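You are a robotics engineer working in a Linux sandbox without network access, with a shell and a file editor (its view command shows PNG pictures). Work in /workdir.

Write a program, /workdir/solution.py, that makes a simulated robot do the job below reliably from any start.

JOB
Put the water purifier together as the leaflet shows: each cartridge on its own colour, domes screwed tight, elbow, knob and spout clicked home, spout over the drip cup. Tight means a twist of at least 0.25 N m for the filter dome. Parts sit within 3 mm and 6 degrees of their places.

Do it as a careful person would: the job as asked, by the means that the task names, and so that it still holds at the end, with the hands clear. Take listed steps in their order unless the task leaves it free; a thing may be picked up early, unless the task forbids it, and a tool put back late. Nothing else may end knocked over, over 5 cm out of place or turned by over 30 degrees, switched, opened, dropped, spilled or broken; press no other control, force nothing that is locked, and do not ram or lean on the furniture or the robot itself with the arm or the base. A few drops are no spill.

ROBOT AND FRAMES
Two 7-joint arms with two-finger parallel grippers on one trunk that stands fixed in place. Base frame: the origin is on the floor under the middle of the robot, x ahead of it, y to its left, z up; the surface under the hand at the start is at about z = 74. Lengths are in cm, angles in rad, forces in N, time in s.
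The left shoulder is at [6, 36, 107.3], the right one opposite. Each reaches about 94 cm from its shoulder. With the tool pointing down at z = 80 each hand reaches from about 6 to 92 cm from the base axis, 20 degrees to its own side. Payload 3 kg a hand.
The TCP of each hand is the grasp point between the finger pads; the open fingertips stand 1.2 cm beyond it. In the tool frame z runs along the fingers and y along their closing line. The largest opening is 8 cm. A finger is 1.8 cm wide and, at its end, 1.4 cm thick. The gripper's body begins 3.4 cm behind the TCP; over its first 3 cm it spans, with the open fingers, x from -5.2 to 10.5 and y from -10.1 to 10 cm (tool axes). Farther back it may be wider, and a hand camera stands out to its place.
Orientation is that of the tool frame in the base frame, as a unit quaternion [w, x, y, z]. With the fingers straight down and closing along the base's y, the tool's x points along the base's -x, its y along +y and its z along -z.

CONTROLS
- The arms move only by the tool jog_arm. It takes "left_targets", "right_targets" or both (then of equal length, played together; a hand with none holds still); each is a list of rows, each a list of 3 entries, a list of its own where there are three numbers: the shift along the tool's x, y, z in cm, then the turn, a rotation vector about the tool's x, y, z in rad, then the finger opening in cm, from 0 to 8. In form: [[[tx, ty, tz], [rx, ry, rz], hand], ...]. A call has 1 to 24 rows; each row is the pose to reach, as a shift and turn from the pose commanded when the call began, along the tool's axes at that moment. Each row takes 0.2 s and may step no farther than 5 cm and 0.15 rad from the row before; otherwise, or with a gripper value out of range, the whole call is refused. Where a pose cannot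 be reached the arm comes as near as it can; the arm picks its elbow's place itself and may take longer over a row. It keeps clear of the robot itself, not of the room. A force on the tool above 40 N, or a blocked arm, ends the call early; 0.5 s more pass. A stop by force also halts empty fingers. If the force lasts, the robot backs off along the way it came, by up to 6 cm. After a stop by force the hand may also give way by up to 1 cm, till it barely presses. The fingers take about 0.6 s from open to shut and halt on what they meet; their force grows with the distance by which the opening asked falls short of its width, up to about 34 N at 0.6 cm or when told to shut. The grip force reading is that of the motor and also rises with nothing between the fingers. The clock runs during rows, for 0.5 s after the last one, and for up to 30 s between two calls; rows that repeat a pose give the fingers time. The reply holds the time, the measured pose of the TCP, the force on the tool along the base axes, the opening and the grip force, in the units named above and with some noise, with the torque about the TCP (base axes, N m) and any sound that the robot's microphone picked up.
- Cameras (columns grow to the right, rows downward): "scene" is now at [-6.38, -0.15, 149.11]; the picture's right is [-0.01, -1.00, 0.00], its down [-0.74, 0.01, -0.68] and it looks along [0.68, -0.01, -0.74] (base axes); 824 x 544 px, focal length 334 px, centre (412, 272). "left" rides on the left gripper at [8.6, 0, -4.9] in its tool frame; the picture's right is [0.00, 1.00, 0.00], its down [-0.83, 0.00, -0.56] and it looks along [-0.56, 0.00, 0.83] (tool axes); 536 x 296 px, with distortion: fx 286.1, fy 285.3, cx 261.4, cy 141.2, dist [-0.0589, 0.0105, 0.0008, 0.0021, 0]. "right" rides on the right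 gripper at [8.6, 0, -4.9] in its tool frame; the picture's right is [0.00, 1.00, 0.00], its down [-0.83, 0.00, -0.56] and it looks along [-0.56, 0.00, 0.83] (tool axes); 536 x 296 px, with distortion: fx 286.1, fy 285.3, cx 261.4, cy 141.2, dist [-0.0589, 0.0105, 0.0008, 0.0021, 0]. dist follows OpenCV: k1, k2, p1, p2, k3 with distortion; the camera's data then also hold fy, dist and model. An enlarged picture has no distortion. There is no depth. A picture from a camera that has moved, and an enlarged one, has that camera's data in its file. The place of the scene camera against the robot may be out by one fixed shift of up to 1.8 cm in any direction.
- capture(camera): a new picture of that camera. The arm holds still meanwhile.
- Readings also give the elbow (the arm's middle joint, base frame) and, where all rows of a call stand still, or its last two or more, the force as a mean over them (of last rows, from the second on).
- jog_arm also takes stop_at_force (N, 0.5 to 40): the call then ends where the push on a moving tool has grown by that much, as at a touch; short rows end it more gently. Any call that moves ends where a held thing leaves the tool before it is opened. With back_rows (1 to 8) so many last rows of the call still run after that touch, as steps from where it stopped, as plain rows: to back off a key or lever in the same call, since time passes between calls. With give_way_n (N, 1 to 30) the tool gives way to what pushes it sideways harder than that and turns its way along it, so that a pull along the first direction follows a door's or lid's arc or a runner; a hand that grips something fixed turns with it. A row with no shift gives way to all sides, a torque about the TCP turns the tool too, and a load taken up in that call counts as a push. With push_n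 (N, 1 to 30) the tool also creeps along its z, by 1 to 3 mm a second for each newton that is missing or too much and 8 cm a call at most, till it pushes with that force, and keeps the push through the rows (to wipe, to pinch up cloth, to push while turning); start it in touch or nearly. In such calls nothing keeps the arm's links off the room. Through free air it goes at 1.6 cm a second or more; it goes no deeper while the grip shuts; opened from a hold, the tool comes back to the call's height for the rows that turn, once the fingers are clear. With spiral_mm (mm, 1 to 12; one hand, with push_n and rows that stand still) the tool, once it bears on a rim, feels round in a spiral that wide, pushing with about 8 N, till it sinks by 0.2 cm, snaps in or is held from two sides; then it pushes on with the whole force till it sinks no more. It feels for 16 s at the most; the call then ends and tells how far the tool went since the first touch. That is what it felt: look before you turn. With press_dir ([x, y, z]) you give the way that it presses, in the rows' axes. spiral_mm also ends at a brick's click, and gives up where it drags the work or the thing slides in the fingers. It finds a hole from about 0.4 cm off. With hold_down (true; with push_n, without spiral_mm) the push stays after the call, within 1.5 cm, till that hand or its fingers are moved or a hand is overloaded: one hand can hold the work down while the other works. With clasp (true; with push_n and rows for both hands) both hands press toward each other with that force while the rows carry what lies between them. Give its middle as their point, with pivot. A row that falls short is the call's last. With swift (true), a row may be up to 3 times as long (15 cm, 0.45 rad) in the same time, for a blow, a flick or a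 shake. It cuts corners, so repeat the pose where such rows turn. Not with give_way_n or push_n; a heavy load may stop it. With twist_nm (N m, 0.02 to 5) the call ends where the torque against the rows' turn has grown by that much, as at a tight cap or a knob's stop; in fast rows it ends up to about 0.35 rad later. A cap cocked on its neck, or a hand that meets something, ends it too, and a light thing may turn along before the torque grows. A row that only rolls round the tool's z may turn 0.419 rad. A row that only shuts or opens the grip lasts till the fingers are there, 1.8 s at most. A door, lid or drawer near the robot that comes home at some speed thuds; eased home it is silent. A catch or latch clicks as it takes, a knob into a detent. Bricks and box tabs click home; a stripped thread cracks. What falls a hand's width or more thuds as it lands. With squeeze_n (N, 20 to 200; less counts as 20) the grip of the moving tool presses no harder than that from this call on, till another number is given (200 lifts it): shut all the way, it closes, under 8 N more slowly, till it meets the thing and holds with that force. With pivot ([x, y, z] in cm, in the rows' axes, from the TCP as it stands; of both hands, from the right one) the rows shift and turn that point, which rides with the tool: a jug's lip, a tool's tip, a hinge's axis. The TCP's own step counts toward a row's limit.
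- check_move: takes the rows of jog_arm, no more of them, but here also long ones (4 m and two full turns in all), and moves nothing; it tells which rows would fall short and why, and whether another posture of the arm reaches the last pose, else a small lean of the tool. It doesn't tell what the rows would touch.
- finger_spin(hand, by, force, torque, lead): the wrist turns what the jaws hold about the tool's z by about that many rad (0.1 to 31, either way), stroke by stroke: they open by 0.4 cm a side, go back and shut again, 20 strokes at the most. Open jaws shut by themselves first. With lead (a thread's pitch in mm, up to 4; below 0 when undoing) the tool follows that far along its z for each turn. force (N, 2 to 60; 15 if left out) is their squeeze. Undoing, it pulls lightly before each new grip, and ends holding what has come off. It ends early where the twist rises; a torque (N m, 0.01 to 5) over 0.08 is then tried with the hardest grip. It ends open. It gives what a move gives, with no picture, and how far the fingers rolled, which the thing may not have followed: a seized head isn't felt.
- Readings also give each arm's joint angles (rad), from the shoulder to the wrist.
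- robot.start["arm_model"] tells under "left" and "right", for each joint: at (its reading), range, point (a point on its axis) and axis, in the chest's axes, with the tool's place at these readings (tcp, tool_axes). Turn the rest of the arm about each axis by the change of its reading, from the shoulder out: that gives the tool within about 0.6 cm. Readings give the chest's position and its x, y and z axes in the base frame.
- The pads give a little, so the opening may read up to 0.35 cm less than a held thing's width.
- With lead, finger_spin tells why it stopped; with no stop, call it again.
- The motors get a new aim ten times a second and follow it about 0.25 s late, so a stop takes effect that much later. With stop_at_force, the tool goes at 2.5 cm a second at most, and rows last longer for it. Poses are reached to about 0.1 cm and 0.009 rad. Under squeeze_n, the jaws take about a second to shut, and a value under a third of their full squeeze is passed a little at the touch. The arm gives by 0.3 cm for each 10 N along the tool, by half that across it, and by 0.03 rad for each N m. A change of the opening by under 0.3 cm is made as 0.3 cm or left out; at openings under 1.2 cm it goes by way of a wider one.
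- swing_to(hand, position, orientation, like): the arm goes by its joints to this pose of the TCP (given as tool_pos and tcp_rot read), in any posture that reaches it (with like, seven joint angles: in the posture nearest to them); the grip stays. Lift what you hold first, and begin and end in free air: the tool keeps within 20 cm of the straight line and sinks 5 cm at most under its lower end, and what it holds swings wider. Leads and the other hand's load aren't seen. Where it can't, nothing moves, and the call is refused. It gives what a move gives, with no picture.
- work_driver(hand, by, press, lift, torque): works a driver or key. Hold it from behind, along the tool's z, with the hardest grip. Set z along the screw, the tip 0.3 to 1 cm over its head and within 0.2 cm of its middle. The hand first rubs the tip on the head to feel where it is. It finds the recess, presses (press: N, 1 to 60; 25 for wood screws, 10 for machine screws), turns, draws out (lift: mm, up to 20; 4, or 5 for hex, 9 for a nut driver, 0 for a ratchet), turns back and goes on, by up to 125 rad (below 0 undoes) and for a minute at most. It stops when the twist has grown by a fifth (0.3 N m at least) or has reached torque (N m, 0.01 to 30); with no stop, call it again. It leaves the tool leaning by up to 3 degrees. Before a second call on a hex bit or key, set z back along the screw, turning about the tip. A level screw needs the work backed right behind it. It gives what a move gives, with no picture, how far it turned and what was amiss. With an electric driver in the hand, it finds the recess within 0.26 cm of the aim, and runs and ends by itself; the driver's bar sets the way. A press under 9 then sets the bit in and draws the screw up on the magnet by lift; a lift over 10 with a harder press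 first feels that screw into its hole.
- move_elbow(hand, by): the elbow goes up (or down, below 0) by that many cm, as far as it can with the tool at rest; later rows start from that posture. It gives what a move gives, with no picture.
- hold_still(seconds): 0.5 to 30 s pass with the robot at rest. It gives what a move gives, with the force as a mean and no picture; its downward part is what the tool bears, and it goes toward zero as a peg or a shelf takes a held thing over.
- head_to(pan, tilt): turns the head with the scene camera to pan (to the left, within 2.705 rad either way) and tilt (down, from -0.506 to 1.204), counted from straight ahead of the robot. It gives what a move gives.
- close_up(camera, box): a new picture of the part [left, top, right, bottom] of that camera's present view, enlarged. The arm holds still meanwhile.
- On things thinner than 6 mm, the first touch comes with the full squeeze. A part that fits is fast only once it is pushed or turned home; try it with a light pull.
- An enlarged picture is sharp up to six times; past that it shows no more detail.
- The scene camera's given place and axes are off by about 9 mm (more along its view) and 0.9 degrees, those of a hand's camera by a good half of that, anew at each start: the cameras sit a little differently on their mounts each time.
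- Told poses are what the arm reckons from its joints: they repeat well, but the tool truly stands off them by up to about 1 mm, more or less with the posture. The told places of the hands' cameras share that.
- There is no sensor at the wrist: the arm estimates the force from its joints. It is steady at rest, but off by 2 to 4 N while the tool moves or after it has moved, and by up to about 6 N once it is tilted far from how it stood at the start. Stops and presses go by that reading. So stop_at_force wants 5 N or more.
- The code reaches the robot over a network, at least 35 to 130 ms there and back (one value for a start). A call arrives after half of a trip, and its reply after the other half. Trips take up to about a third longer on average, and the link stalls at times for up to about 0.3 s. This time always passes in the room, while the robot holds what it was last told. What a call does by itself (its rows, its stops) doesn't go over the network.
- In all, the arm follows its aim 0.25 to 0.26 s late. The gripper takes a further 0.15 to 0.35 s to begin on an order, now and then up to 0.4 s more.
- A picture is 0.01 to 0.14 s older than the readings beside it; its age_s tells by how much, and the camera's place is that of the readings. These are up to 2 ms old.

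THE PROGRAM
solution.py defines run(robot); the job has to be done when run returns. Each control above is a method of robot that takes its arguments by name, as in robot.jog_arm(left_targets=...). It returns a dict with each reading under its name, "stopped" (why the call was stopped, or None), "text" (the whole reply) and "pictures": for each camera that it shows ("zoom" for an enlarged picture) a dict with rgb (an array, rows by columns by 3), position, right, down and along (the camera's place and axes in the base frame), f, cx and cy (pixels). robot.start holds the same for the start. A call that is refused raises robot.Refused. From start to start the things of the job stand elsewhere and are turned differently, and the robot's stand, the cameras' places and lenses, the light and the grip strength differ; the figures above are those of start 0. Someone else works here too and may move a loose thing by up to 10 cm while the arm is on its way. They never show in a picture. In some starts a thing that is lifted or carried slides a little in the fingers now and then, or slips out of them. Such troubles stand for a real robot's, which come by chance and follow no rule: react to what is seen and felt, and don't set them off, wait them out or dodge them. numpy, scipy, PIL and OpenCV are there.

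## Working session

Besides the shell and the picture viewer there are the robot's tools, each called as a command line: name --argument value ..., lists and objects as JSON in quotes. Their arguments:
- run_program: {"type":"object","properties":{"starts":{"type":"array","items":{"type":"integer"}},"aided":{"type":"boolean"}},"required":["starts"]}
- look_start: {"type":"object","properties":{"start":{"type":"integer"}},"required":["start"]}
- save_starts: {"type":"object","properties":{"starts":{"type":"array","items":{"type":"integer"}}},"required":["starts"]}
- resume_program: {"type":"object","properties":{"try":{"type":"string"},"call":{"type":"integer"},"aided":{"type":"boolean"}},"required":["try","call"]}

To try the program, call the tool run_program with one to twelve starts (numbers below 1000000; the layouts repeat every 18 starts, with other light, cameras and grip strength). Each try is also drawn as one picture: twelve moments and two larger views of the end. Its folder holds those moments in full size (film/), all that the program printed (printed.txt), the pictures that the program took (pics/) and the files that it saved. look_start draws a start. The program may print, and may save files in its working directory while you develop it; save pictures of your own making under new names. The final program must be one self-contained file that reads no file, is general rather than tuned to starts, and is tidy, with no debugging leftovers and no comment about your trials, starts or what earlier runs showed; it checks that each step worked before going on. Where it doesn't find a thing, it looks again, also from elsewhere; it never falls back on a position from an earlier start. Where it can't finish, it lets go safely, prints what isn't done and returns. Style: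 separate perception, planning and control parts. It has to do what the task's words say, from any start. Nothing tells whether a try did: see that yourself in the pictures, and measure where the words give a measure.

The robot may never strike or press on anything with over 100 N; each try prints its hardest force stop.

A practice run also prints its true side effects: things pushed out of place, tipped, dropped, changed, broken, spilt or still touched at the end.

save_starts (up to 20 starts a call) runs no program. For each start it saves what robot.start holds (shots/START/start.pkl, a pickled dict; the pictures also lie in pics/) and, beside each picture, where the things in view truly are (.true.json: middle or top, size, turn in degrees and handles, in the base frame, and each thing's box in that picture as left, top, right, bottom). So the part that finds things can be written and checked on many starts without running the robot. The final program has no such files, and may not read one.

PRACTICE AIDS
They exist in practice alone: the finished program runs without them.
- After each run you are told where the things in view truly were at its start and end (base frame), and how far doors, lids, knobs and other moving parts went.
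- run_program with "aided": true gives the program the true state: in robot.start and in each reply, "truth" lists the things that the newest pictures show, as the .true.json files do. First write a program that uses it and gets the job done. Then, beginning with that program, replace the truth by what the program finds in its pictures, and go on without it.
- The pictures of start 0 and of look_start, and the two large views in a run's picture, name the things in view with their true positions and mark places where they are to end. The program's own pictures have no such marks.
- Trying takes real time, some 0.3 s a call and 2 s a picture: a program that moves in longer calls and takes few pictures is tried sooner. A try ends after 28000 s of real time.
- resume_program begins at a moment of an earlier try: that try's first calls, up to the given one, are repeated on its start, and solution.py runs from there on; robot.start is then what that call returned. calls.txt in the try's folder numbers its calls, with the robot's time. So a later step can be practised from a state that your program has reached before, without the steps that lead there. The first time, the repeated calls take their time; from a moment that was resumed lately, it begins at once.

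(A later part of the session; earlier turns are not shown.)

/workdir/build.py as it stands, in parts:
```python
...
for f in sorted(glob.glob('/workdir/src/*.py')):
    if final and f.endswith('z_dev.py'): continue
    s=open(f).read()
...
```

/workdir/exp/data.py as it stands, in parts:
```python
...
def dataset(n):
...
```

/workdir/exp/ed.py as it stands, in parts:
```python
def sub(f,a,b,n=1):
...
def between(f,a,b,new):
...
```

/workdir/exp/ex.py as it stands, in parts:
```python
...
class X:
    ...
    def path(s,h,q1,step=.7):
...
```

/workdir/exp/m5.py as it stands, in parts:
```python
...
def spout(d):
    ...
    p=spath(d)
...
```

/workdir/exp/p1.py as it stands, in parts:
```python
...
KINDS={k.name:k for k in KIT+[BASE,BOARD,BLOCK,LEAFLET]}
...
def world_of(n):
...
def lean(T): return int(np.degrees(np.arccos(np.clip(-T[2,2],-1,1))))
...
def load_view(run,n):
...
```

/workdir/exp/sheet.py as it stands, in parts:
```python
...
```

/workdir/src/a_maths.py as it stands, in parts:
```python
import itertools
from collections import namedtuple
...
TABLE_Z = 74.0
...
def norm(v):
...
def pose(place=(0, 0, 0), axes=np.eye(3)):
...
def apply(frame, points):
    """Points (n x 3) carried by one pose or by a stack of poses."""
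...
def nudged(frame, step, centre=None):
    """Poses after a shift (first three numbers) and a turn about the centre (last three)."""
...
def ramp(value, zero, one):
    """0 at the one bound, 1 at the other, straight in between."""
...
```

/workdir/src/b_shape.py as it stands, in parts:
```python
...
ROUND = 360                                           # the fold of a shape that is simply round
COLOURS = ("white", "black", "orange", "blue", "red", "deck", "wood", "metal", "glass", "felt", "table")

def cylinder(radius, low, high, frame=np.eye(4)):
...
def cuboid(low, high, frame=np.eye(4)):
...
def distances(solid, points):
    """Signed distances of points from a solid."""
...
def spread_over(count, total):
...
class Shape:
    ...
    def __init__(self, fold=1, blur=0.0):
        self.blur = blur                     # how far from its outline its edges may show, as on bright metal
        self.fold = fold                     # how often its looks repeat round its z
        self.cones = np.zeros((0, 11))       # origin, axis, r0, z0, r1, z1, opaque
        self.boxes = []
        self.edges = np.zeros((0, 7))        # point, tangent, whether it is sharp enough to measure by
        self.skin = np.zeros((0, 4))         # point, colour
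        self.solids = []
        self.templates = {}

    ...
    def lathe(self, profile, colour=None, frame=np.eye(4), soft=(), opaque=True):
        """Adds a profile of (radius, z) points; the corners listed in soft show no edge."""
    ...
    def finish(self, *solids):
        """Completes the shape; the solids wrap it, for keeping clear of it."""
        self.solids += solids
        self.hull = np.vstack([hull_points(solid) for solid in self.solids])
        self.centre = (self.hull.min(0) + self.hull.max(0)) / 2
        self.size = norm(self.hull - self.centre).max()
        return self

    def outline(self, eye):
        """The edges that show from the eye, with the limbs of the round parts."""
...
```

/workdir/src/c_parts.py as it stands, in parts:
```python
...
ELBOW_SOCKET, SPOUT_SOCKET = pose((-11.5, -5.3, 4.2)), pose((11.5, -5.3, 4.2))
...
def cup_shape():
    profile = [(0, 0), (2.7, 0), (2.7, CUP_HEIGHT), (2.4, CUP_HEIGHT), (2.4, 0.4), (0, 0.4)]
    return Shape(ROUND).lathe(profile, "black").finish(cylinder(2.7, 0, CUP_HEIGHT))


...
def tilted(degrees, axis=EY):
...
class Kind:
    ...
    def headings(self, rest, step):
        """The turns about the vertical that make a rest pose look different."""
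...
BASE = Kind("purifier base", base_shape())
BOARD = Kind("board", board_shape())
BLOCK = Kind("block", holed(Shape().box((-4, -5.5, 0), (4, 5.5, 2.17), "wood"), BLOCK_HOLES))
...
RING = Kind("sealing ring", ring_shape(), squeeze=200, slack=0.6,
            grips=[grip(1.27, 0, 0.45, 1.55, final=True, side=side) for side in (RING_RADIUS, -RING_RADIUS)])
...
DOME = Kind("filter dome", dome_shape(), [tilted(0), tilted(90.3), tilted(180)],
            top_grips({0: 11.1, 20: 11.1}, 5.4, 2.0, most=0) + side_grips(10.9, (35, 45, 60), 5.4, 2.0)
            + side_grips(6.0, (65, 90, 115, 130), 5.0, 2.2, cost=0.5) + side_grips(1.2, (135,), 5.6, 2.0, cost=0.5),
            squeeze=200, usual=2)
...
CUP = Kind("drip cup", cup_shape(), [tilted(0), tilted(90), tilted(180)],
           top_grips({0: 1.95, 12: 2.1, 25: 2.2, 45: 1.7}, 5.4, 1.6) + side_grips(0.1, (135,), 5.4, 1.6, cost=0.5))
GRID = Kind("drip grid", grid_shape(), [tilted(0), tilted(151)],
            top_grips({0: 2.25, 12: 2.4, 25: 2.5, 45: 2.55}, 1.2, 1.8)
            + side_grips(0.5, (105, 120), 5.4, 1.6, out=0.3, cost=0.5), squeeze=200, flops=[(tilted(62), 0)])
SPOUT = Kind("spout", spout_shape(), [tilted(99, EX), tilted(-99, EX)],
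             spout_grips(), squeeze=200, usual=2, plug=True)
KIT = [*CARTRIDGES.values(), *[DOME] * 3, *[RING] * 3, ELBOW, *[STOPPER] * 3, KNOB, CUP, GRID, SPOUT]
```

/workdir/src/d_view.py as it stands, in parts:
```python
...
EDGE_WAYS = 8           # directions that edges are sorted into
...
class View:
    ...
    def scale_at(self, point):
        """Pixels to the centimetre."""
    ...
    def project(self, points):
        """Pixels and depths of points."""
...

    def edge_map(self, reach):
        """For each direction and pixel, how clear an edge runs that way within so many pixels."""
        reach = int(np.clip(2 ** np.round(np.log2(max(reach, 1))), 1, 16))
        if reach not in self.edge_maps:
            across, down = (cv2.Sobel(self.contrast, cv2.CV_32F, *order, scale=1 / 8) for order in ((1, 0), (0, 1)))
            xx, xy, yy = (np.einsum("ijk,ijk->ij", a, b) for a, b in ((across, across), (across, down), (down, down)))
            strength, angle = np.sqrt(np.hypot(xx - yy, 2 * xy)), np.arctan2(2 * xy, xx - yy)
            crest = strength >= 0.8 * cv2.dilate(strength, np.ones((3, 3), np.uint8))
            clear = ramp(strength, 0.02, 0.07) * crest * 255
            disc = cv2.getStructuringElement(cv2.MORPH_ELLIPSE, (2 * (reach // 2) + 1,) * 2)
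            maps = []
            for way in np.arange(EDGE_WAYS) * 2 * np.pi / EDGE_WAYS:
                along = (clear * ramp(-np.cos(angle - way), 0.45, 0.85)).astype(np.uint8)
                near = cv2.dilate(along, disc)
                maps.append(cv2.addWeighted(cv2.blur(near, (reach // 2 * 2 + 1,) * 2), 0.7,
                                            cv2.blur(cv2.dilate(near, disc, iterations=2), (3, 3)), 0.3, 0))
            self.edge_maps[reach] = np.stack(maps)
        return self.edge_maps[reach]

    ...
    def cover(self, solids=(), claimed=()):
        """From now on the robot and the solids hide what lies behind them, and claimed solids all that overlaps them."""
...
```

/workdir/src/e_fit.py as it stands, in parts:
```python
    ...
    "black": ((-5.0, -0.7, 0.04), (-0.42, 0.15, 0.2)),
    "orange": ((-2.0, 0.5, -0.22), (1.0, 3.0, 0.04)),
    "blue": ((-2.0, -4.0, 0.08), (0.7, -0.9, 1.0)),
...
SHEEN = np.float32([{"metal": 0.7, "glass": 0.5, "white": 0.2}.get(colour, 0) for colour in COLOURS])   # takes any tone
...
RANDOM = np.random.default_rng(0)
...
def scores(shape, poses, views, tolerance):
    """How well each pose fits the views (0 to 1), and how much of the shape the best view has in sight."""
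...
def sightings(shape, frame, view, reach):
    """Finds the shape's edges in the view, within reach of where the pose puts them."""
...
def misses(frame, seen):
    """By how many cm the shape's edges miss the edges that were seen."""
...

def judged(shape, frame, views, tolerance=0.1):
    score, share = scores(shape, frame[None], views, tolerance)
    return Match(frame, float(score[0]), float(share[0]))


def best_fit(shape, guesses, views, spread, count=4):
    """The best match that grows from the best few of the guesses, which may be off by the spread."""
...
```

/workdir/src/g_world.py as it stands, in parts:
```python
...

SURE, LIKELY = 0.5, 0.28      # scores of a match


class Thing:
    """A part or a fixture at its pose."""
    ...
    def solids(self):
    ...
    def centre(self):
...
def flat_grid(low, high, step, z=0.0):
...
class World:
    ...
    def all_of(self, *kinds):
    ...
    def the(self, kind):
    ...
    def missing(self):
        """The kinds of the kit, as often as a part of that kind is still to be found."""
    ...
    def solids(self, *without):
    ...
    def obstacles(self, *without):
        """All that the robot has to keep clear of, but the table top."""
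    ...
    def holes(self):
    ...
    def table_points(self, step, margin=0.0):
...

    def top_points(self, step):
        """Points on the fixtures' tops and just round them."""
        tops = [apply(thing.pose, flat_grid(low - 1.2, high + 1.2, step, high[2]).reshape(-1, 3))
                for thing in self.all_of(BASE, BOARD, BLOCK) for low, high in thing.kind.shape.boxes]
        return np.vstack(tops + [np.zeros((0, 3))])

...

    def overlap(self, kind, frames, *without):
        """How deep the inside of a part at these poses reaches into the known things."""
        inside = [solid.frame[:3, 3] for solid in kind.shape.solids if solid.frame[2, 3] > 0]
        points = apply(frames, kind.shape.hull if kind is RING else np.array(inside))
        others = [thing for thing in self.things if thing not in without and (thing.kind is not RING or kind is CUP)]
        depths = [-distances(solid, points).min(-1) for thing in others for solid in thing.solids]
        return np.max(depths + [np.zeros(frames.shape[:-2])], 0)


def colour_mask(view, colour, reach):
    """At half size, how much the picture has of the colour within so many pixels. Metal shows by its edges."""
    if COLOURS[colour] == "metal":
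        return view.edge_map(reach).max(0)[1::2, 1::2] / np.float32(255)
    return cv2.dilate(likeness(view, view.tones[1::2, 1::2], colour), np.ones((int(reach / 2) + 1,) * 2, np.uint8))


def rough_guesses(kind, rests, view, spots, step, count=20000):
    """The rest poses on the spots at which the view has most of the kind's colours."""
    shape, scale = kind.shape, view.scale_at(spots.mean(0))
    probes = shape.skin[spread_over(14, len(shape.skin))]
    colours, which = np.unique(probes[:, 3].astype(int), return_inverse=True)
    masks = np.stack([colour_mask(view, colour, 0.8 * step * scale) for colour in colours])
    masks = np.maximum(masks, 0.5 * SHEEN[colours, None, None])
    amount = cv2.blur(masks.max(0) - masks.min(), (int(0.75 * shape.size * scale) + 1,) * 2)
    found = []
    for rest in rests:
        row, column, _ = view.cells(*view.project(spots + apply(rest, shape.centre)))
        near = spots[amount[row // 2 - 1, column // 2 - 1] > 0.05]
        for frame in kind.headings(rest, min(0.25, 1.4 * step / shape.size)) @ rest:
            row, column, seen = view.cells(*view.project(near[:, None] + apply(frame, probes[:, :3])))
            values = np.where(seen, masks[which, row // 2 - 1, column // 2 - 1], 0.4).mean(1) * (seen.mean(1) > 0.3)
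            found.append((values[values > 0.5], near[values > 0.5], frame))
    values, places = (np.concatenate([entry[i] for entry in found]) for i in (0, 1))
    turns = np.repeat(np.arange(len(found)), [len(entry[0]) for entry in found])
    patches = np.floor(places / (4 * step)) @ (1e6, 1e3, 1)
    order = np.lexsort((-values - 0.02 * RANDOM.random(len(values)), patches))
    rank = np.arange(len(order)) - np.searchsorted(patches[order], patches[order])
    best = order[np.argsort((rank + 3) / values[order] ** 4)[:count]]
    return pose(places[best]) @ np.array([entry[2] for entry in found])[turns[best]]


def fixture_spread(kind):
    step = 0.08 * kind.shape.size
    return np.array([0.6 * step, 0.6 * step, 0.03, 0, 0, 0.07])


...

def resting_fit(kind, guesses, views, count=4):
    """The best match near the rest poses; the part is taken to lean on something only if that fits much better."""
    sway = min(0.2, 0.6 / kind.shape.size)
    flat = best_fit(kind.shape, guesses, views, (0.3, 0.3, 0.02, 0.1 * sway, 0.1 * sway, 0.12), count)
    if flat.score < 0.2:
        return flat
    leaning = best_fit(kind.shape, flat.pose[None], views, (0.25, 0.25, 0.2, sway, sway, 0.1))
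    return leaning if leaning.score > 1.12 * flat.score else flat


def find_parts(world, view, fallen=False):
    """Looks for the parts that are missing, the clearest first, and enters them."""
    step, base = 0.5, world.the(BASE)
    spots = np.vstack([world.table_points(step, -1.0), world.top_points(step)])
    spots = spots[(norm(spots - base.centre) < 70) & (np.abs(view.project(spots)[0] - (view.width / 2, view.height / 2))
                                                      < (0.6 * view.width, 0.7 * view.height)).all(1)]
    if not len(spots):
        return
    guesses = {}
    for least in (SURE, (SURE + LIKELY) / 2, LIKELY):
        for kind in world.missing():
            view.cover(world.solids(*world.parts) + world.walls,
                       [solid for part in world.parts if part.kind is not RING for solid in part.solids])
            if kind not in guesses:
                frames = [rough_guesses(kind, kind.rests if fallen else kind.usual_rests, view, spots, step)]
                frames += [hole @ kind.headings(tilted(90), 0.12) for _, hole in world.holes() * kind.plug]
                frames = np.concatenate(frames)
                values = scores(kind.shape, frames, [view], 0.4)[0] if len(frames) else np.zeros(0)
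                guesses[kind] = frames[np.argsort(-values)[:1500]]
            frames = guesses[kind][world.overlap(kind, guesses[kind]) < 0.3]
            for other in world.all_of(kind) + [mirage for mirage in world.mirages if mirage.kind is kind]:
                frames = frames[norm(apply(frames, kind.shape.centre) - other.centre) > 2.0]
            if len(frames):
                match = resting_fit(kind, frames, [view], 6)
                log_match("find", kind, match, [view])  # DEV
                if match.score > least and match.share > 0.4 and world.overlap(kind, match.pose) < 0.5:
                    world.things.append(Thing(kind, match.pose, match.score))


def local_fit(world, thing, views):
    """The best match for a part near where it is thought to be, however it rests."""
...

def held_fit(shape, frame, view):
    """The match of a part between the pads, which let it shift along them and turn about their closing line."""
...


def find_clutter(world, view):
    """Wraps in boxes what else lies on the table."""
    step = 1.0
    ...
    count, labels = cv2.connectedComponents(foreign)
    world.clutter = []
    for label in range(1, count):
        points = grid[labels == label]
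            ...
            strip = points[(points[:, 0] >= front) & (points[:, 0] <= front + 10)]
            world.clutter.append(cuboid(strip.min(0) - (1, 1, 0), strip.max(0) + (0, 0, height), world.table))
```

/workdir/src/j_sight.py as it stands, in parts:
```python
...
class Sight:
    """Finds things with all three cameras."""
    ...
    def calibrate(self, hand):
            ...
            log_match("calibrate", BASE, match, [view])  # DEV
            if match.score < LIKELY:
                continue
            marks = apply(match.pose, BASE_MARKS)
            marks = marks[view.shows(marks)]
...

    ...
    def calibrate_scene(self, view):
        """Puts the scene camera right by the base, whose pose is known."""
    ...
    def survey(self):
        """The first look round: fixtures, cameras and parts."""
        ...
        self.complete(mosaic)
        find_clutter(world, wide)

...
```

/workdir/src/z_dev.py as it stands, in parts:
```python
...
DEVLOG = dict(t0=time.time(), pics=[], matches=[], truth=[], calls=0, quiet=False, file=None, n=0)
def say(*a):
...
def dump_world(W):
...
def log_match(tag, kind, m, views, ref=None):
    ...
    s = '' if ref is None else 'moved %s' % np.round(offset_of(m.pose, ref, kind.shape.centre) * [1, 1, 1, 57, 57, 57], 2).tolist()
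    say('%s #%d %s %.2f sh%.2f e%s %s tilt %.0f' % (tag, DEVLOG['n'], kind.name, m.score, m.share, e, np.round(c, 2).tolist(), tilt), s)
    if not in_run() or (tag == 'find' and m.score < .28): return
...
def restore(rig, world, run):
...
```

```bash
cd /workdir
cd exp && export OMP_NUM_THREADS=1 OPENBLAS_NUM_THREADS=1 && cat > w4.py <<'E'
from p1 import *
import re
MAP={'sediment cartridge':'white cartridge','carbon cartridge':'black cartridge','mineral cartridge':'orange cartridge','cartridge stopper':'stopper','curved spout':'spout','tap knob':'knob'}
def cases():
    for d in sorted(glob.glob('/workdir/runs/01[789]_start*')+glob.glob('/workdir/runs/02[02]_start*')):
        n=int(d.split('start')[-1])%18
        for l in open(d+'/log.txt'):
            m=re.match(r' *\d+ inspect #(\d+) (.*?) (\d\.\d\d) sh.*\[(.*)\] tilt (\d+)',l)
            if m: yield d.split('/')[-1],n,int(m[1]),m[2],np.array(eval('['+m[4]+']'))
def setup(r,k,name,c):
    vs=[load_view(r,i) for i in (k-1,k)]; W=vs[1][1]; t=min(W.all_of(KINDS[name]),key=lambda t:norm(t.centre-c))
    return W,t,[v[0].cover(W.obstacles(t)) for v in vs]
if __name__=='__main__':
  out=[]
  for i,(r,n,k,name,c) in enumerate(cases()):
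    if i%2!=int(sys.argv[1]): continue
    W,t,vs=setup(r,k,name,c); m=local_fit(W,t,vs); sh=t.kind.shape
    tr=[x for x in dataset(n)[3] if MAP.get(x['name'],x['name'])==name]; e=min([norm((np.array(x['centre'])-c)[:2]) for x in tr]+[99])
    ss=[sightings(sh,m.pose,v,.25) for v in vs]; inl=[np.concatenate([(np.abs(misses(m.pose,s))<max(tol,.8/s.view.scale_at(c)))&(s.weights>0) for s in ss]).mean() for tol in(.03,.05)]
    print('%s %s#%d %-8s err %4.1f sc %.2f %.2f inl %.2f %.2f tilt %d px/cm %.0f'%('F' if e>2.5 else 'T',r[-2:],k,name[-8:],e,m.score,judged(sh,m.pose,vs,.04).score,*inl,180-lean(m.pose),vs[0].scale_at(c)),flush=True)
E
(python3 w4.py 0 > /tmp/a.txt 2>&1 & python3 w4.py 1 > /tmp/b.txt 2>&1; wait; cat /tmp/a.txt /tmp/b.txt | sort -k1,1 -k3,3 | cut -c1-90)
```

```text
F 37#43 drip cup err 35.1 sc 0.40 0.25 inl 0.51 0.68 tilt 2 px/cm 26
F 36#2 knob     err 99.0 sc 0.66 0.26 inl 0.47 0.73 tilt 2 px/cm 33
F 41#37 knob     err 99.0 sc 0.68 0.27 inl 0.57 0.72 tilt 22 px/cm 34
F 42#39 knob     err 99.0 sc 0.78 0.35 inl 0.58 0.74 tilt 1 px/cm 33
F 37#39 rip grid err 99.0 sc 0.38 0.21 inl 0.32 0.44 tilt 165 px/cm 27
F 49#43 rip grid err 40.6 sc 0.36 0.18 inl 0.25 0.38 tilt 1 px/cm 26
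F 36#7 se elbow err  2.7 sc 0.09 0.06 inl 0.19 0.31 tilt 89 px/cm 27
F 36#18 spout    err  3.5 sc 0.69 0.69 inl 0.69 0.69 tilt 100 px/cm 15
F 39#37 spout    err 99.0 sc 0.55 0.55 inl 0.41 0.41 tilt 100 px/cm 13
F 53#35 spout    err 99.0 sc 0.32 0.32 inl 0.33 0.38 tilt 99 px/cm 17
F 36#13 stopper  err 29.2 sc 0.35 0.25 inl 0.23 0.31 tilt 128 px/cm 39
F 36#39 stopper  err 29.0 sc 0.41 0.13 inl 0.30 0.43 tilt 14 px/cm 34
F 37#37 stopper  err 15.3 sc 0.33 0.22 inl 0.21 0.33 tilt 152 px/cm 36
F 48#37 stopper  err 17.9 sc 0.44 0.14 inl 0.32 0.49 tilt 4 px/cm 34
F 49#45 stopper  err 28.6 sc 0.42 0.09 inl 0.19 0.33 tilt 30 px/cm 34
F 51#39 stopper  err 31.7 sc 0.38 0.23 inl 0.19 0.28 tilt 30 px/cm 38
F 51#10 ter dome err  3.5 sc 0.61 0.36 inl 0.53 0.59 tilt 91 px/cm 28
F 51#12 ter dome err  3.5 sc 0.61 0.40 inl 0.69 0.71 tilt 91 px/cm 18
F 51#15 ter dome err  4.6 sc 0.60 0.37 inl 0.60 0.63 tilt 91 px/cm 19
T 36#37 drip cup err  0.1 sc 0.59 0.42 inl 0.75 0.90 tilt 180 px/cm 26
T 40#40 drip cup err  0.2 sc 0.39 0.25 inl 0.72 0.91 tilt 180 px/cm 27
T 41#39 drip cup err  0.0 sc 0.43 0.27 inl 0.80 0.89 tilt 1 px/cm 26
T 44#43 drip cup err  0.1 sc 0.46 0.31 inl 0.67 0.78 tilt 180 px/cm 29
T 48#41 drip cup err  0.1 sc 0.40 0.26 inl 0.73 0.90 tilt 1 px/cm 26
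T 49#41 drip cup err  0.1 sc 0.48 0.26 inl 0.51 0.69 tilt 180 px/cm 25
T 50#39 drip cup err  0.2 sc 0.45 0.33 inl 0.82 0.92 tilt 180 px/cm 26
T 51#41 drip cup err  0.1 sc 0.34 0.25 inl 0.87 0.90 tilt 1 px/cm 27
T 37#41 knob     err  0.0 sc 0.77 0.33 inl 0.58 0.87 tilt 2 px/cm 34
T 41#41 rip grid err  0.1 sc 0.73 0.47 inl 0.69 0.85 tilt 1 px/cm 28
T 44#41 rip grid err  0.1 sc 0.77 0.53 inl 0.56 0.81 tilt 1 px/cm 29
T 47#37 rip grid err  0.1 sc 0.80 0.51 inl 0.74 0.89 tilt 1 px/cm 31
T 36#10 se elbow err  1.1 sc 0.72 0.49 inl 0.71 0.92 tilt 91 px/cm 30
T 36#4 se elbow err  0.2 sc 0.51 0.34 inl 0.66 0.90 tilt 90 px/cm 28
T 39#35 se elbow err  0.0 sc 0.59 0.33 inl 0.68 0.87 tilt 90 px/cm 28
T 49#39 se elbow err  0.0 sc 0.54 0.23 inl 0.44 0.58 tilt 92 px/cm 30
T 50#37 se elbow err  0.2 sc 0.57 0.31 inl 0.74 0.91 tilt 91 px/cm 28
T 51#45 se elbow err  0.1 sc 0.60 0.40 inl 0.76 0.91 tilt 91 px/cm 30
T 36#15 spout    err  0.1 sc 0.74 0.74 inl 0.42 0.59 tilt 100 px/cm 22
T 42#35 stopper  err  0.1 sc 0.76 0.48 inl 0.71 0.82 tilt 1 px/cm 34
T 49#47 stopper  err  0.1 sc 0.80 0.68 inl 0.73 0.87 tilt 2 px/cm 36
T 49#49 stopper  err  0.2 sc 0.76 0.43 inl 0.60 0.70 tilt 1 px/cm 35
T 36#35 ter dome err  0.1 sc 0.44 0.44 inl 0.66 0.66 tilt 91 px/cm 16
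T 37#35 ter dome err  0.2 sc 0.58 0.36 inl 0.66 0.66 tilt 91 px/cm 17
T 38#35 ter dome err  0.0 sc 0.53 0.40 inl 0.62 0.65 tilt 91 px/cm 18
T 40#36 ter dome err  0.0 sc 0.46 0.34 inl 0.63 0.65 tilt 91 px/cm 15
T 40#38 ter dome err  0.1 sc 0.50 0.40 inl 0.70 0.71 tilt 91 px/cm 15
T 41#35 ter dome err  0.0 sc 0.45 0.37 inl 0.74 0.75 tilt 1 px/cm 17
T 41#43 ter dome err  0.1 sc 0.58 0.35 inl 0.71 0.71 tilt 91 px/cm 14
T 42#37 ter dome err  0.0 sc 0.48 0.38 inl 0.66 0.70 tilt 91 px/cm 21
T 42#41 ter dome err  0.1 sc 0.50 0.36 inl 0.72 0.78 tilt 1 px/cm 19
T 44#35 ter dome err  0.1 sc 0.50 0.32 inl 0.56 0.66 tilt 1 px/cm 21
T 44#37 ter dome err  0.2 sc 0.52 0.35 inl 0.62 0.65 tilt 1 px/cm 17
T 44#39 ter dome err  0.2 sc 0.50 0.29 inl 0.50 0.63 tilt 90 px/cm 20
T 45#35 ter dome err  0.1 sc 0.62 0.43 inl 0.62 0.72 tilt 92 px/cm 19
T 47#35 ter dome err  0.1 sc 0.36 0.36 inl 0.78 0.79 tilt 1 px/cm 17
T 47#39 ter dome err  0.1 sc 0.46 0.36 inl 0.74 0.76 tilt 1 px/cm 20
T 47#41 ter dome err  0.1 sc 0.50 0.36 inl 0.69 0.69 tilt 91 px/cm 15
T 48#35 ter dome err  0.0 sc 0.58 0.40 inl 0.73 0.77 tilt 1 px/cm 19
T 48#39 ter dome err  0.0 sc 0.49 0.39 inl 0.60 0.64 tilt 91 px/cm 14
T 49#35 ter dome err  0.1 sc 0.44 0.24 inl 0.59 0.67 tilt 1 px/cm 19
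T 49#37 ter dome err  0.2 sc 0.56 0.29 inl 0.54 0.54 tilt 90 px/cm 15
T 50#35 ter dome err  0.2 sc 0.57 0.30 inl 0.62 0.63 tilt 91 px/cm 14
T 51#2 ter dome err  0.1 sc 0.57 0.33 inl 0.60 0.61 tilt 91 px/cm 15
T 51#35 ter dome err  0.1 sc 0.48 0.31 inl 0.69 0.72 tilt 1 px/cm 17
T 51#37 ter dome err  0.1 sc 0.62 0.39 inl 0.72 0.72 tilt 91 px/cm 19
T 51#43 ter dome err  0.1 sc 0.57 0.33 inl 0.50 0.56 tilt 91 px/cm 15
T 51#5 ter dome err  1.0 sc 0.51 0.28 inl 0.47 0.55 tilt 91 px/cm 27
T 51#7 ter dome err  1.0 sc 0.58 0.33 inl 0.59 0.60 tilt 91 px/cm 15
T 52#35 ter dome err  0.0 sc 0.49 0.35 inl 0.55 0.58 tilt 91 px/cm 14
T 52#37 ter dome err  0.0 sc 0.67 0.41 inl 0.68 0.68 tilt 91 px/cm 17
T 53#37 ter dome err  0.1 sc 0.50 0.27 inl 0.59 0.63 tilt 91 px/cm 21
T 53#39 ter dome err  0.1 sc 0.37 0.23 inl 0.44 0.50 tilt 91 px/cm 23
```

```bash
cd /workdir && for r in 018_start43 019_start53 017_start39; do grep -E "(find|inspect).*spout" runs/$r/log.txt | awk '{$1="";print}' | cut -c1-110 | head -4; done; cd exp; python3 - <<'E'
import glob,cv2,pickle,numpy as np
from sheet import sheet
ims=[]
for r in ('018_start43','019_start53','017_start39'):
    p=pickle.load(open(sorted(glob.glob(f'/workdir/runs/{r}/v/001.pkl'))[0],'rb')); m=cv2.imdecode(p['jpg'],1); print(m.shape); ims.append(m)
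fs=[f for r in ('018_start43','019_start53','017_start39') for f in sorted(glob.glob(f'/workdir/runs/{r}/m/*spout.jpg'))[-2:]]
top=np.hstack([cv2.resize(m,(600,int(600*.62))) for m in ims]); bot=np.hstack([cv2.imread(f)[...,::-1] for f in fs]+[np.zeros((300,300,3),np.uint8)]*(6-len(fs)))
cv2.imwrite('/workdir/pics/s.png',np.vstack([top,bot])[...,::-1])
E
```

```text
 find #33 spout 0.54 sh1.00 e7787779 [65.7, 36.18, 75.36] tilt 99
 find #33 spout 0.46 sh1.00 e6454898 [69.52, -54.51, 75.35] tilt 99
 find #33 spout 0.46 sh1.00 e6453898 [69.51, -54.54, 75.36] tilt 99
 inspect #35 spout 0.31 sh0.76 e3545579 [70.68, -54.43, 75.35] tilt 99
 find #33 spout 0.48 sh1.00 e5656788 [65.95, 20.1, 77.52] tilt 99
 find #33 spout 0.47 sh1.00 e5656788 [65.93, 20.09, 77.52] tilt 99
 inspect #37 spout 0.65 sh1.00 e8787988 [67.86, 20.43, 75.59] tilt 89
(1296, 2288, 3)
(1256, 2152, 3)
(1264, 2292, 3)
```

View /workdir/pics/s.png

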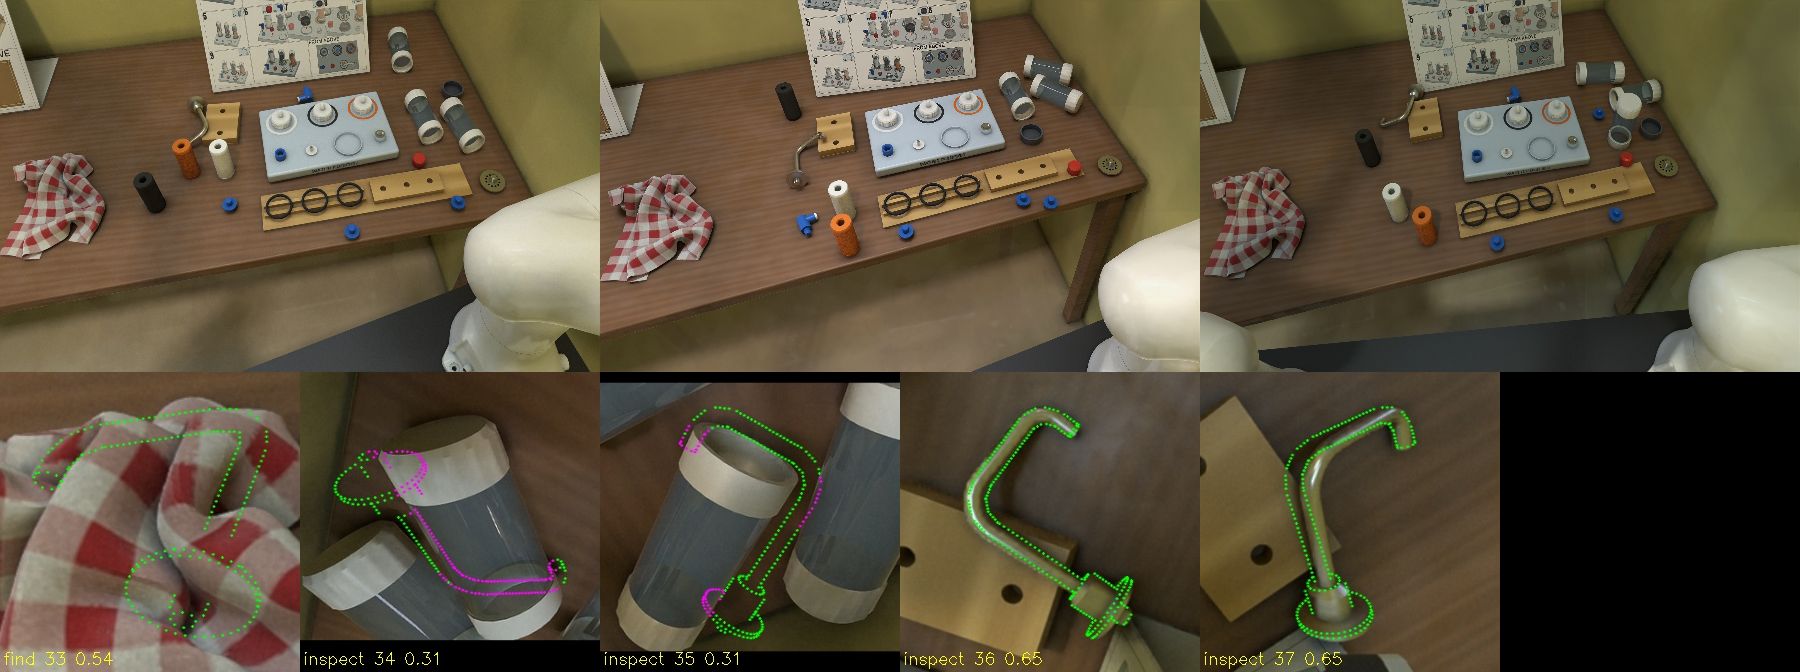

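```bash
cd /workdir && python3 - <<'E'
import sys; sys.path.insert(0,'exp')
from ed import *
# colours
sub('b_shape.py','COLOURS = ("white", "black", "orange",','COLOURS = ("white", "black", "slate", "orange",')
sub('e_fit.py','''    "orange": ((-2.0''','''    "slate": ((-5.0, -0.7, 0.04), (0.3, 0.15, 0.2)),
    "orange": ((-2.0''')
sub('c_parts.py','lathe(profile, "black").finish(cylinder(2.7','lathe(profile, "slate").finish(cylinder(2.7')
sub('b_shape.py','''        self.size = norm(self.hull - self.centre).max()
''','''        self.size = norm(self.hull - self.centre).max()
        volumes = [np.prod(solid.half + (solid.radius, solid.radius, 0)) for solid in self.solids]
        self.balance = np.average([solid.frame[:3, 3] for solid in self.solids], 0, volumes)
''')
# edges: computed once, channel by channel
between('d_view.py','    def edge_map(self, reach):','            disc = cv2','''    @functools.cached_property
    def edges(self):
        """For each pixel how clear an edge runs through it (0 to 255), and twice the angle across it."""
        stretch, shear = np.zeros((2, self.height, self.width), np.float32)
        for channel in cv2.split(self.contrast):
            across, down = (cv2.Sobel(channel, cv2.CV_32F, *order, scale=1 / 8) for order in ((1, 0), (0, 1)))
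            stretch += across * across - down * down
            shear += 2 * across * down
        strength = np.sqrt(np.hypot(stretch, shear))
        crest = strength >= 0.8 * cv2.dilate(strength, np.ones((3, 3), np.uint8))
        return (ramp(strength, 0.02, 0.07) * crest * 255).astype(np.uint8), np.arctan2(shear, stretch)

    def edge_map(self, reach):
        """For each direction and pixel, how clear an edge runs that way within so many pixels."""
        reach = int(np.clip(2 ** np.round(np.log2(max(reach, 1))), 1, 16))
        if reach not in self.edge_maps:
            clear, angle = self.edges
''')
sub('d_view.py','for way in np.arange(EDGE_WAYS) * 2 * np.pi / EDGE_WAYS:','for way in np.float32(np.arange(EDGE_WAYS) * 2 * np.pi / EDGE_WAYS):')
sub('a_maths.py','import itertools','import functools\nimport itertools')
sub('e_fit.py','''def judged(''','''def snugness(shape, frame, views):
    """The share of the shape's edges that lie right on an edge in the views."""
    hits = []
    for view in views:
        seen = sightings(shape, frame, view, 0.25)
        tolerance = max(0.05 + shape.blur / 4, 0.8 / view.scale_at(frame[:3, 3]))
        hits += list((np.abs(misses(frame, seen)) < tolerance) & (seen.weights > 0))
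    return np.mean(hits or [0])


def judged(''')
f='g_world.py'
between(f,'    def top_points(self, step):','    def overlap(','')
sub(f,'''        others = [thing for thing in self.things if thing not in without and (thing.kind is not RING or kind is CUP)]
        depths = [-distances(solid, points).min(-1) for thing in others for solid in thing.solids]
''','''        depths = [-distances(solid, points).min(-1) for solid in self.solids(*without)]
''')
sub(f,'''def colour_mask(''','''class Ground:
    """The heights of the fixtures' tops over the table."""
    CELL, CORNER = 0.2, np.array([-10.0, -120.0])
    SLOPES = np.array(list(itertools.product((0, -1, 1), repeat=2)))

    def __init__(self, world):
        self.heights = np.zeros((1100, 800), np.float32)
        boxes = [solid for thing in world.all_of(BASE, BOARD, BLOCK) for solid in thing.solids]
        for corners in sorted(map(hull_points, boxes), key=lambda corners: corners[:, 2].max()):
            outline = cv2.convexHull(np.round((corners[:, :2] - self.CORNER) / self.CELL).astype(np.int32))
            cv2.fillConvexPoly(self.heights, outline, float(corners[:, 2].max() - TABLE_Z))

    def rested(self, shape, frame, spots):
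        """A rest pose set down on each spot of the table, lifted and tipped where it comes to lie on a fixture."""
        frames, balance = pose(spots) @ frame, apply(frame, shape.balance)
        hull = apply(frame, shape.hull)
        hull = hull[np.argsort(hull[:, 2])]
        feet = hull[np.unique(np.round(hull[:, :2] * 3.5 / shape.size), axis=0, return_index=True)[1]]
        cells = np.round((spots[:, None, :2] + feet[:, :2] - self.CORNER) / self.CELL).astype(int)
        needed = self.heights[cells[..., 1].clip(0, 1099), cells[..., 0].clip(0, 799)] - feet[:, 2]
        some = np.nonzero(needed.max(1) > 0.1)[0]
        if len(some):
            slopes, rows = np.zeros((len(some), 2)), np.arange(len(some))
            for step in (0.25, 0.15, 0.08, 0.04):
                tried = slopes[:, None] + step * self.SLOPES
                lifts = (needed[some, None] - tried @ (feet - balance)[:, :2].T).max(-1)
                slopes = tried[rows, lifts.argmin(1)]
            steps = np.column_stack([0 * slopes, lifts.min(1), slopes[:, 1], -slopes[:, 0], 0 * rows])
            frames[some] = nudged(frames[some], steps, spots[some] + balance)
        return frames


def colour_mask(''')
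between(f,'def rough_guesses(','def fixture_spread','''def rough_guesses(kind, rests, view, spots, step, ground=None, count=20000):
    """The rest poses on the spots at which the view has most of the kind's colours."""
    shape, scale = kind.shape, view.scale_at(spots.mean(0))
    probes = shape.skin[spread_over(14, len(shape.skin))]
    colours, which = np.unique(probes[:, 3].astype(int), return_inverse=True)
    masks = np.stack([colour_mask(view, colour, 0.8 * step * scale) for colour in colours])
    masks = np.maximum(masks, 0.5 * SHEEN[colours, None, None])
    amount = cv2.blur(masks.max(0) - masks.min(), (int(0.75 * shape.size * scale) + 1,) * 2)
    found = []
    for rest in rests:
        row, column, _ = view.cells(*view.project(spots + apply(rest, shape.centre)))
        near = spots[amount[row // 2 - 1, column // 2 - 1] > 0.05]
        for frame in kind.headings(rest, min(0.25, 1.4 * step / shape.size)) @ rest:
            frames = ground.rested(shape, frame, near) if ground else pose(near) @ frame
            row, column, seen = view.cells(*view.project(apply(frames, probes[:, :3])))
            values = np.where(seen, masks[which, row // 2 - 1, column // 2 - 1], 0.4).mean(1) * (seen.mean(1) > 0.3)
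            best = np.argsort(-values)[:min(np.sum(values > 0.5), count // 8)]
            found.append((values[best], near[best], frames[best]))
    values, places, frames = (np.concatenate(column) for column in zip(*found))
    patches = np.floor(places / (4 * step)) @ (1e6, 1e3, 1)
    order = np.lexsort((-values - 0.02 * RANDOM.random(len(values)), patches))
    rank = np.arange(len(order)) - np.searchsorted(patches[order], patches[order])
    return frames[order[np.argsort((rank + 3) / values[order] ** 4)[:count]]]


''')
between(f,'def resting_fit(','def held_fit','''def resting_fit(kind, guesses, views, count=4):
    """The best match near the rest poses; the part is taken to lie otherwise only if that fits much better."""
    sway = min(0.2, 0.8 / kind.shape.size)
    match = best_fit(kind.shape, guesses, views, (0.3, 0.3, 0.02, 0.1 * sway, 0.1 * sway, 0.12), count)
    for _ in range(3 if match.score > 0.2 else 0):
        leaning = best_fit(kind.shape, match.pose[None], views, (0.25, 0.25, 0.25, sway, sway, 0.1))
        if leaning.score < 1.1 * match.score:
            break
        match = leaning
    return match


def find_parts(world, view, fallen=False):
    """Looks for the parts that are missing, the clearest first, and enters them."""
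    step, base, ground, guesses = 0.5, world.the(BASE), Ground(world), {}
    spots = world.table_points(step, -1.0)
    spots = spots[(norm(spots - base.centre) < 70) & (np.abs(view.project(spots)[0] - (view.width / 2, view.height / 2))
                                                      < (0.6 * view.width, 0.7 * view.height)).all(1)]
    for least in (SURE, (SURE + LIKELY) / 2, LIKELY) if len(spots) else ():
        for kind in world.missing():
            claimed = [solid for part in world.parts for solid in part.solids]
            claimed += [cylinder(1.3, -1.4, 0, base.pose @ ELBOW_SOCKET)]
            claimed += clutter_in(world, view) if kind in (GRID, SPOUT) else []
            view.cover(world.solids(*world.parts) + world.walls, claimed)
            if kind not in guesses:
                frames = [rough_guesses(kind, kind.rests if fallen else kind.usual_rests, view, spots, step, ground)]
                frames += [hole @ kind.headings(tilted(90), 0.12) for _, hole in world.holes() * kind.plug]
                frames = np.concatenate(frames)
                values = scores(kind.shape, frames, [view], 0.4)[0] if len(frames) else np.zeros(0)
                guesses[kind] = frames[np.argsort(-values)[:1500]]
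            frames = guesses[kind][world.overlap(kind, guesses[kind]) < 0.3]
            for other in world.all_of(kind) + [mirage for mirage in world.mirages if mirage.kind is kind]:
                frames = frames[norm(apply(frames, kind.shape.centre) - other.centre) > 2.0]
            if len(frames):
                match = resting_fit(kind, frames, [view], 6)
                log_match("find", kind, match, [view])  # DEV
                if match.score > least and match.share > 0.4 and world.overlap(kind, match.pose) < 0.5:
                    world.things.append(Thing(kind, match.pose, match.score * (1 - kind.shape.blur)))


def local_fit(world, thing, views):
    """The best match for a part near where it is thought to be, however it rests."""
    kind, shape, ground = thing.kind, thing.kind.shape, Ground(world)
    sway = min(0.25, 0.8 / shape.size)
    free = best_fit(shape, thing.pose[None], views, (0.3, 0.3, 0.25, sway, sway, sway))
    spots = flat_grid(thing.centre - 1.2, thing.centre + 1.2, 0.4, TABLE_Z).reshape(-1, 3)
    choices = [(free.score / 1.1, free)]
    for rests, odds in ((kind.usual_rests, 1.0), (kind.rests[len(kind.usual_rests):], 0.7)):
        guesses = [ground.rested(shape, frame, spots) for rest in rests
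                   for frame in kind.headings(rest, min(0.25, 0.7 / shape.size)) @ rest]
        guesses += [hole @ kind.headings(tilted(90), 0.08) for _, hole in world.holes() * (kind.plug and odds == 1)
                    if norm(hole[:3, 3] - thing.pose[:3, 3]) < 3]
        if guesses:
            match = resting_fit(kind, np.concatenate(guesses), views)
            choices.append((match.score * odds, match))
    return max(choices, key=lambda choice: choice[0])[1]


''')
sub(f,'''def find_clutter(world, view):
    """Wraps in boxes what else lies on the table."""''','''def clutter_in(world, view):
    """Boxes round what else the view shows on the table."""''')
sub(f,'    world.clutter = []\n    for label','    boxes = []\n    for label')
sub(f,'''            world.clutter.append(cuboid(strip.min(0) - (1, 1, 0), strip.max(0) + (0, 0, height), world.table))''','''            boxes.append(cuboid(strip.min(0) - (1, 1, 0), strip.max(0) + (0, 0, height), world.table))
    return boxes''')
sub('j_sight.py','find_clutter(world, wide)','world.clutter = clutter_in(world, wide)')
sub('j_sight.py','''        if match.score < LIKELY:
            return False
        thing.pose''','''        if match.score < LIKELY or snugness(thing.kind.shape, match.pose, views) < SNUG:
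            return False
        thing.pose''')
sub(f,'SURE, LIKELY = 0.5, 0.28      # scores of a match','SURE, LIKELY = 0.5, 0.28      # scores of a match\nSNUG = 0.46                   # the share of its edges that a close look must bear out')
sub('z_dev.py',"    say('%s #%d %s %.2f sh%.2f e%s %s tilt %.0f' % (tag, DEVLOG['n'], kind.name, m.score, m.share, e, np.round(c, 2).tolist(), tilt), s)","    say('%s #%d %s %.2f sh%.2f sn%.2f e%s %s tilt %.0f' % (tag, DEVLOG['n'], kind.name, m.score, m.share, snugness(kind.shape, m.pose, views), e, np.round(c, 2).tolist(), tilt), s)")
E
cd exp && export OMP_NUM_THREADS=1 OPENBLAS_NUM_THREADS=1 && cat > w5.py <<'E'
"find_parts on the calibrated mosaics of runs 017-020"
from p1 import *
import resource
MAP={'sediment cartridge':'white cartridge','carbon cartridge':'black cartridge','mineral cartridge':'orange cartridge','cartridge stopper':'stopper','curved spout':'spout','tap knob':'knob'}
def run_of(n): return sorted(d for d in glob.glob(f'/workdir/runs/0[12][7890]_start{n+36}') if os.path.exists(d+'/world.pkl'))[-1].split('/')[-1]
def mosaic_of(n):
    r=run_of(n); v,_,S,d=load_view(r,1); W=world_of(n); W.clutter=[]; W.things=[t for t in W.things if t.kind not in KIT]
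    import dev; Sight(None,W,None).calibrate_scene(v); return v,W
if __name__=='__main__':
  for n in eval(sys.argv[1]):
    v,W=mosaic_of(n); t0=time.time(); find_parts(W,v); tr=dataset(n)[3]; out=[]
    for x in W.parts:
        c=[t for t in tr if MAP.get(t['name'],t['name'])==x.kind.name]; e=min([norm((np.array(t['centre'])-x.centre)[:2]) for t in c]+[99])
        if (e>1 and c and len(c)>=KIT.count(x.kind)) or x.kind is SPOUT or (x.score<SURE and x.kind is not DOME): out.append('%s %.2f e%.1f %s t%d'%(x.kind.name[-6:],x.score,e,x.centre.round(),180-lean(x.pose)))
    print(n,'%.0fs %dMB'%(time.time()-t0,resource.getrusage(0).ru_maxrss/1024),'miss',[k.name[-6:] for k in W.missing()],' | '.join(out),flush=True)
    pickle.dump(dump_world(W),open(f'/tmp/w{n}.pkl','wb'))
E
(python3 w5.py "range(0,9)" > /tmp/a.txt 2>&1 & python3 w5.py "range(9,18)" > /tmp/b.txt 2>&1; wait; cat /tmp/a.txt /tmp/b.txt)
```

```text
0 26s 413MB miss ['topper'] spout 0.40 e0.3 [60. 23. 75.] t99
1 26s 481MB miss ['topper', 'ip cup'] spout 0.46 e0.4 [71. -3. 75.] t100 | p grid 0.40 e99.0 [ 55. -32.  79.] t31 | knob 0.29 e0.1 [ 22. -37.  75.] t1
2 24s 499MB miss [] spout 0.50 e99.0 [75.  4. 81.] t1 | p grid 0.41 e38.0 [ 69. -28.  79.] t29
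3 23s 532MB miss [] spout 0.46 e99.0 [68. 20. 76.] t84 |  elbow 0.42 e0.1 [70. -9. 75.] t91
4 22s 532MB miss [] spout 0.44 e99.0 [84.  6. 75.] t100
5 22s 532MB miss [] spout 0.49 e99.0 [64. 12. 75.] t99 | knob 0.47 e99.0 [ 43. -49.  75.] t10 | p grid 0.49 e0.1 [ 47. -56.  75.] t1
6 23s 541MB miss ['r dome'] spout 0.48 e99.0 [62.  6. 75.] t99 | topper 0.43 e0.1 [ 65. -52.  75.] t1 | knob 0.37 e99.0 [ 59. -59.  75.] t1
7 21s 578MB miss [] spout 0.42 e99.0 [71.  7. 76.] t84
8 24s 578MB miss [] spout 0.52 e99.0 [66. 36. 75.] t99 | ip cup 0.44 e0.4 [ 90. -15.  75.] t1 | p grid 0.46 e0.3 [ 61. -34.  75.] t1
9 26s 400MB miss [] spout 0.48 e99.0 [69. 22. 81.] t1 | topper 0.47 e0.0 [ 80. -34.  75.] t43
10 24s 530MB miss [] spout 0.51 e99.0 [52. 15. 75.] t99
11 22s 530MB miss ['p grid'] spout 0.49 e99.0 [83.  5. 81.] t1
12 20s 530MB miss [] spout 0.41 e99.0 [47. 30. 75.] t99 | topper 0.39 e0.4 [ 38. -19.  75.] t46
13 21s 530MB miss ['topper', 'topper', 'p grid'] spout 0.40 e0.4 [48.  5. 75.] t100 |  elbow 0.49 e0.1 [ 49. -14.  75.] t91 | ip cup 0.44 e0.3 [ 44. -70.  75.] t1 | topper 0.35 e0.3 [ 39. -65.  75.] t1
14 21s 530MB miss [] spout 0.48 e0.2 [73.  5. 77.] t86 |  elbow 0.40 e0.1 [56.  8. 75.] t90
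15 22s 530MB miss ['topper', 'topper', 'p grid'] spout 0.45 e0.2 [65.  9. 76.] t85 | ip cup 0.47 e0.3 [ 47. -52.  75.] t1 |  elbow 0.29 e0.3 [75.  5. 75.] t91
16 21s 530MB miss [] spout 0.48 e99.0 [67. 18. 75.] t99 | p grid 0.48 e0.1 [ 70. -52.  75.] t1
17 24s 595MB miss [] spout 0.41 e99.0 [69.  8. 76.] t100
```

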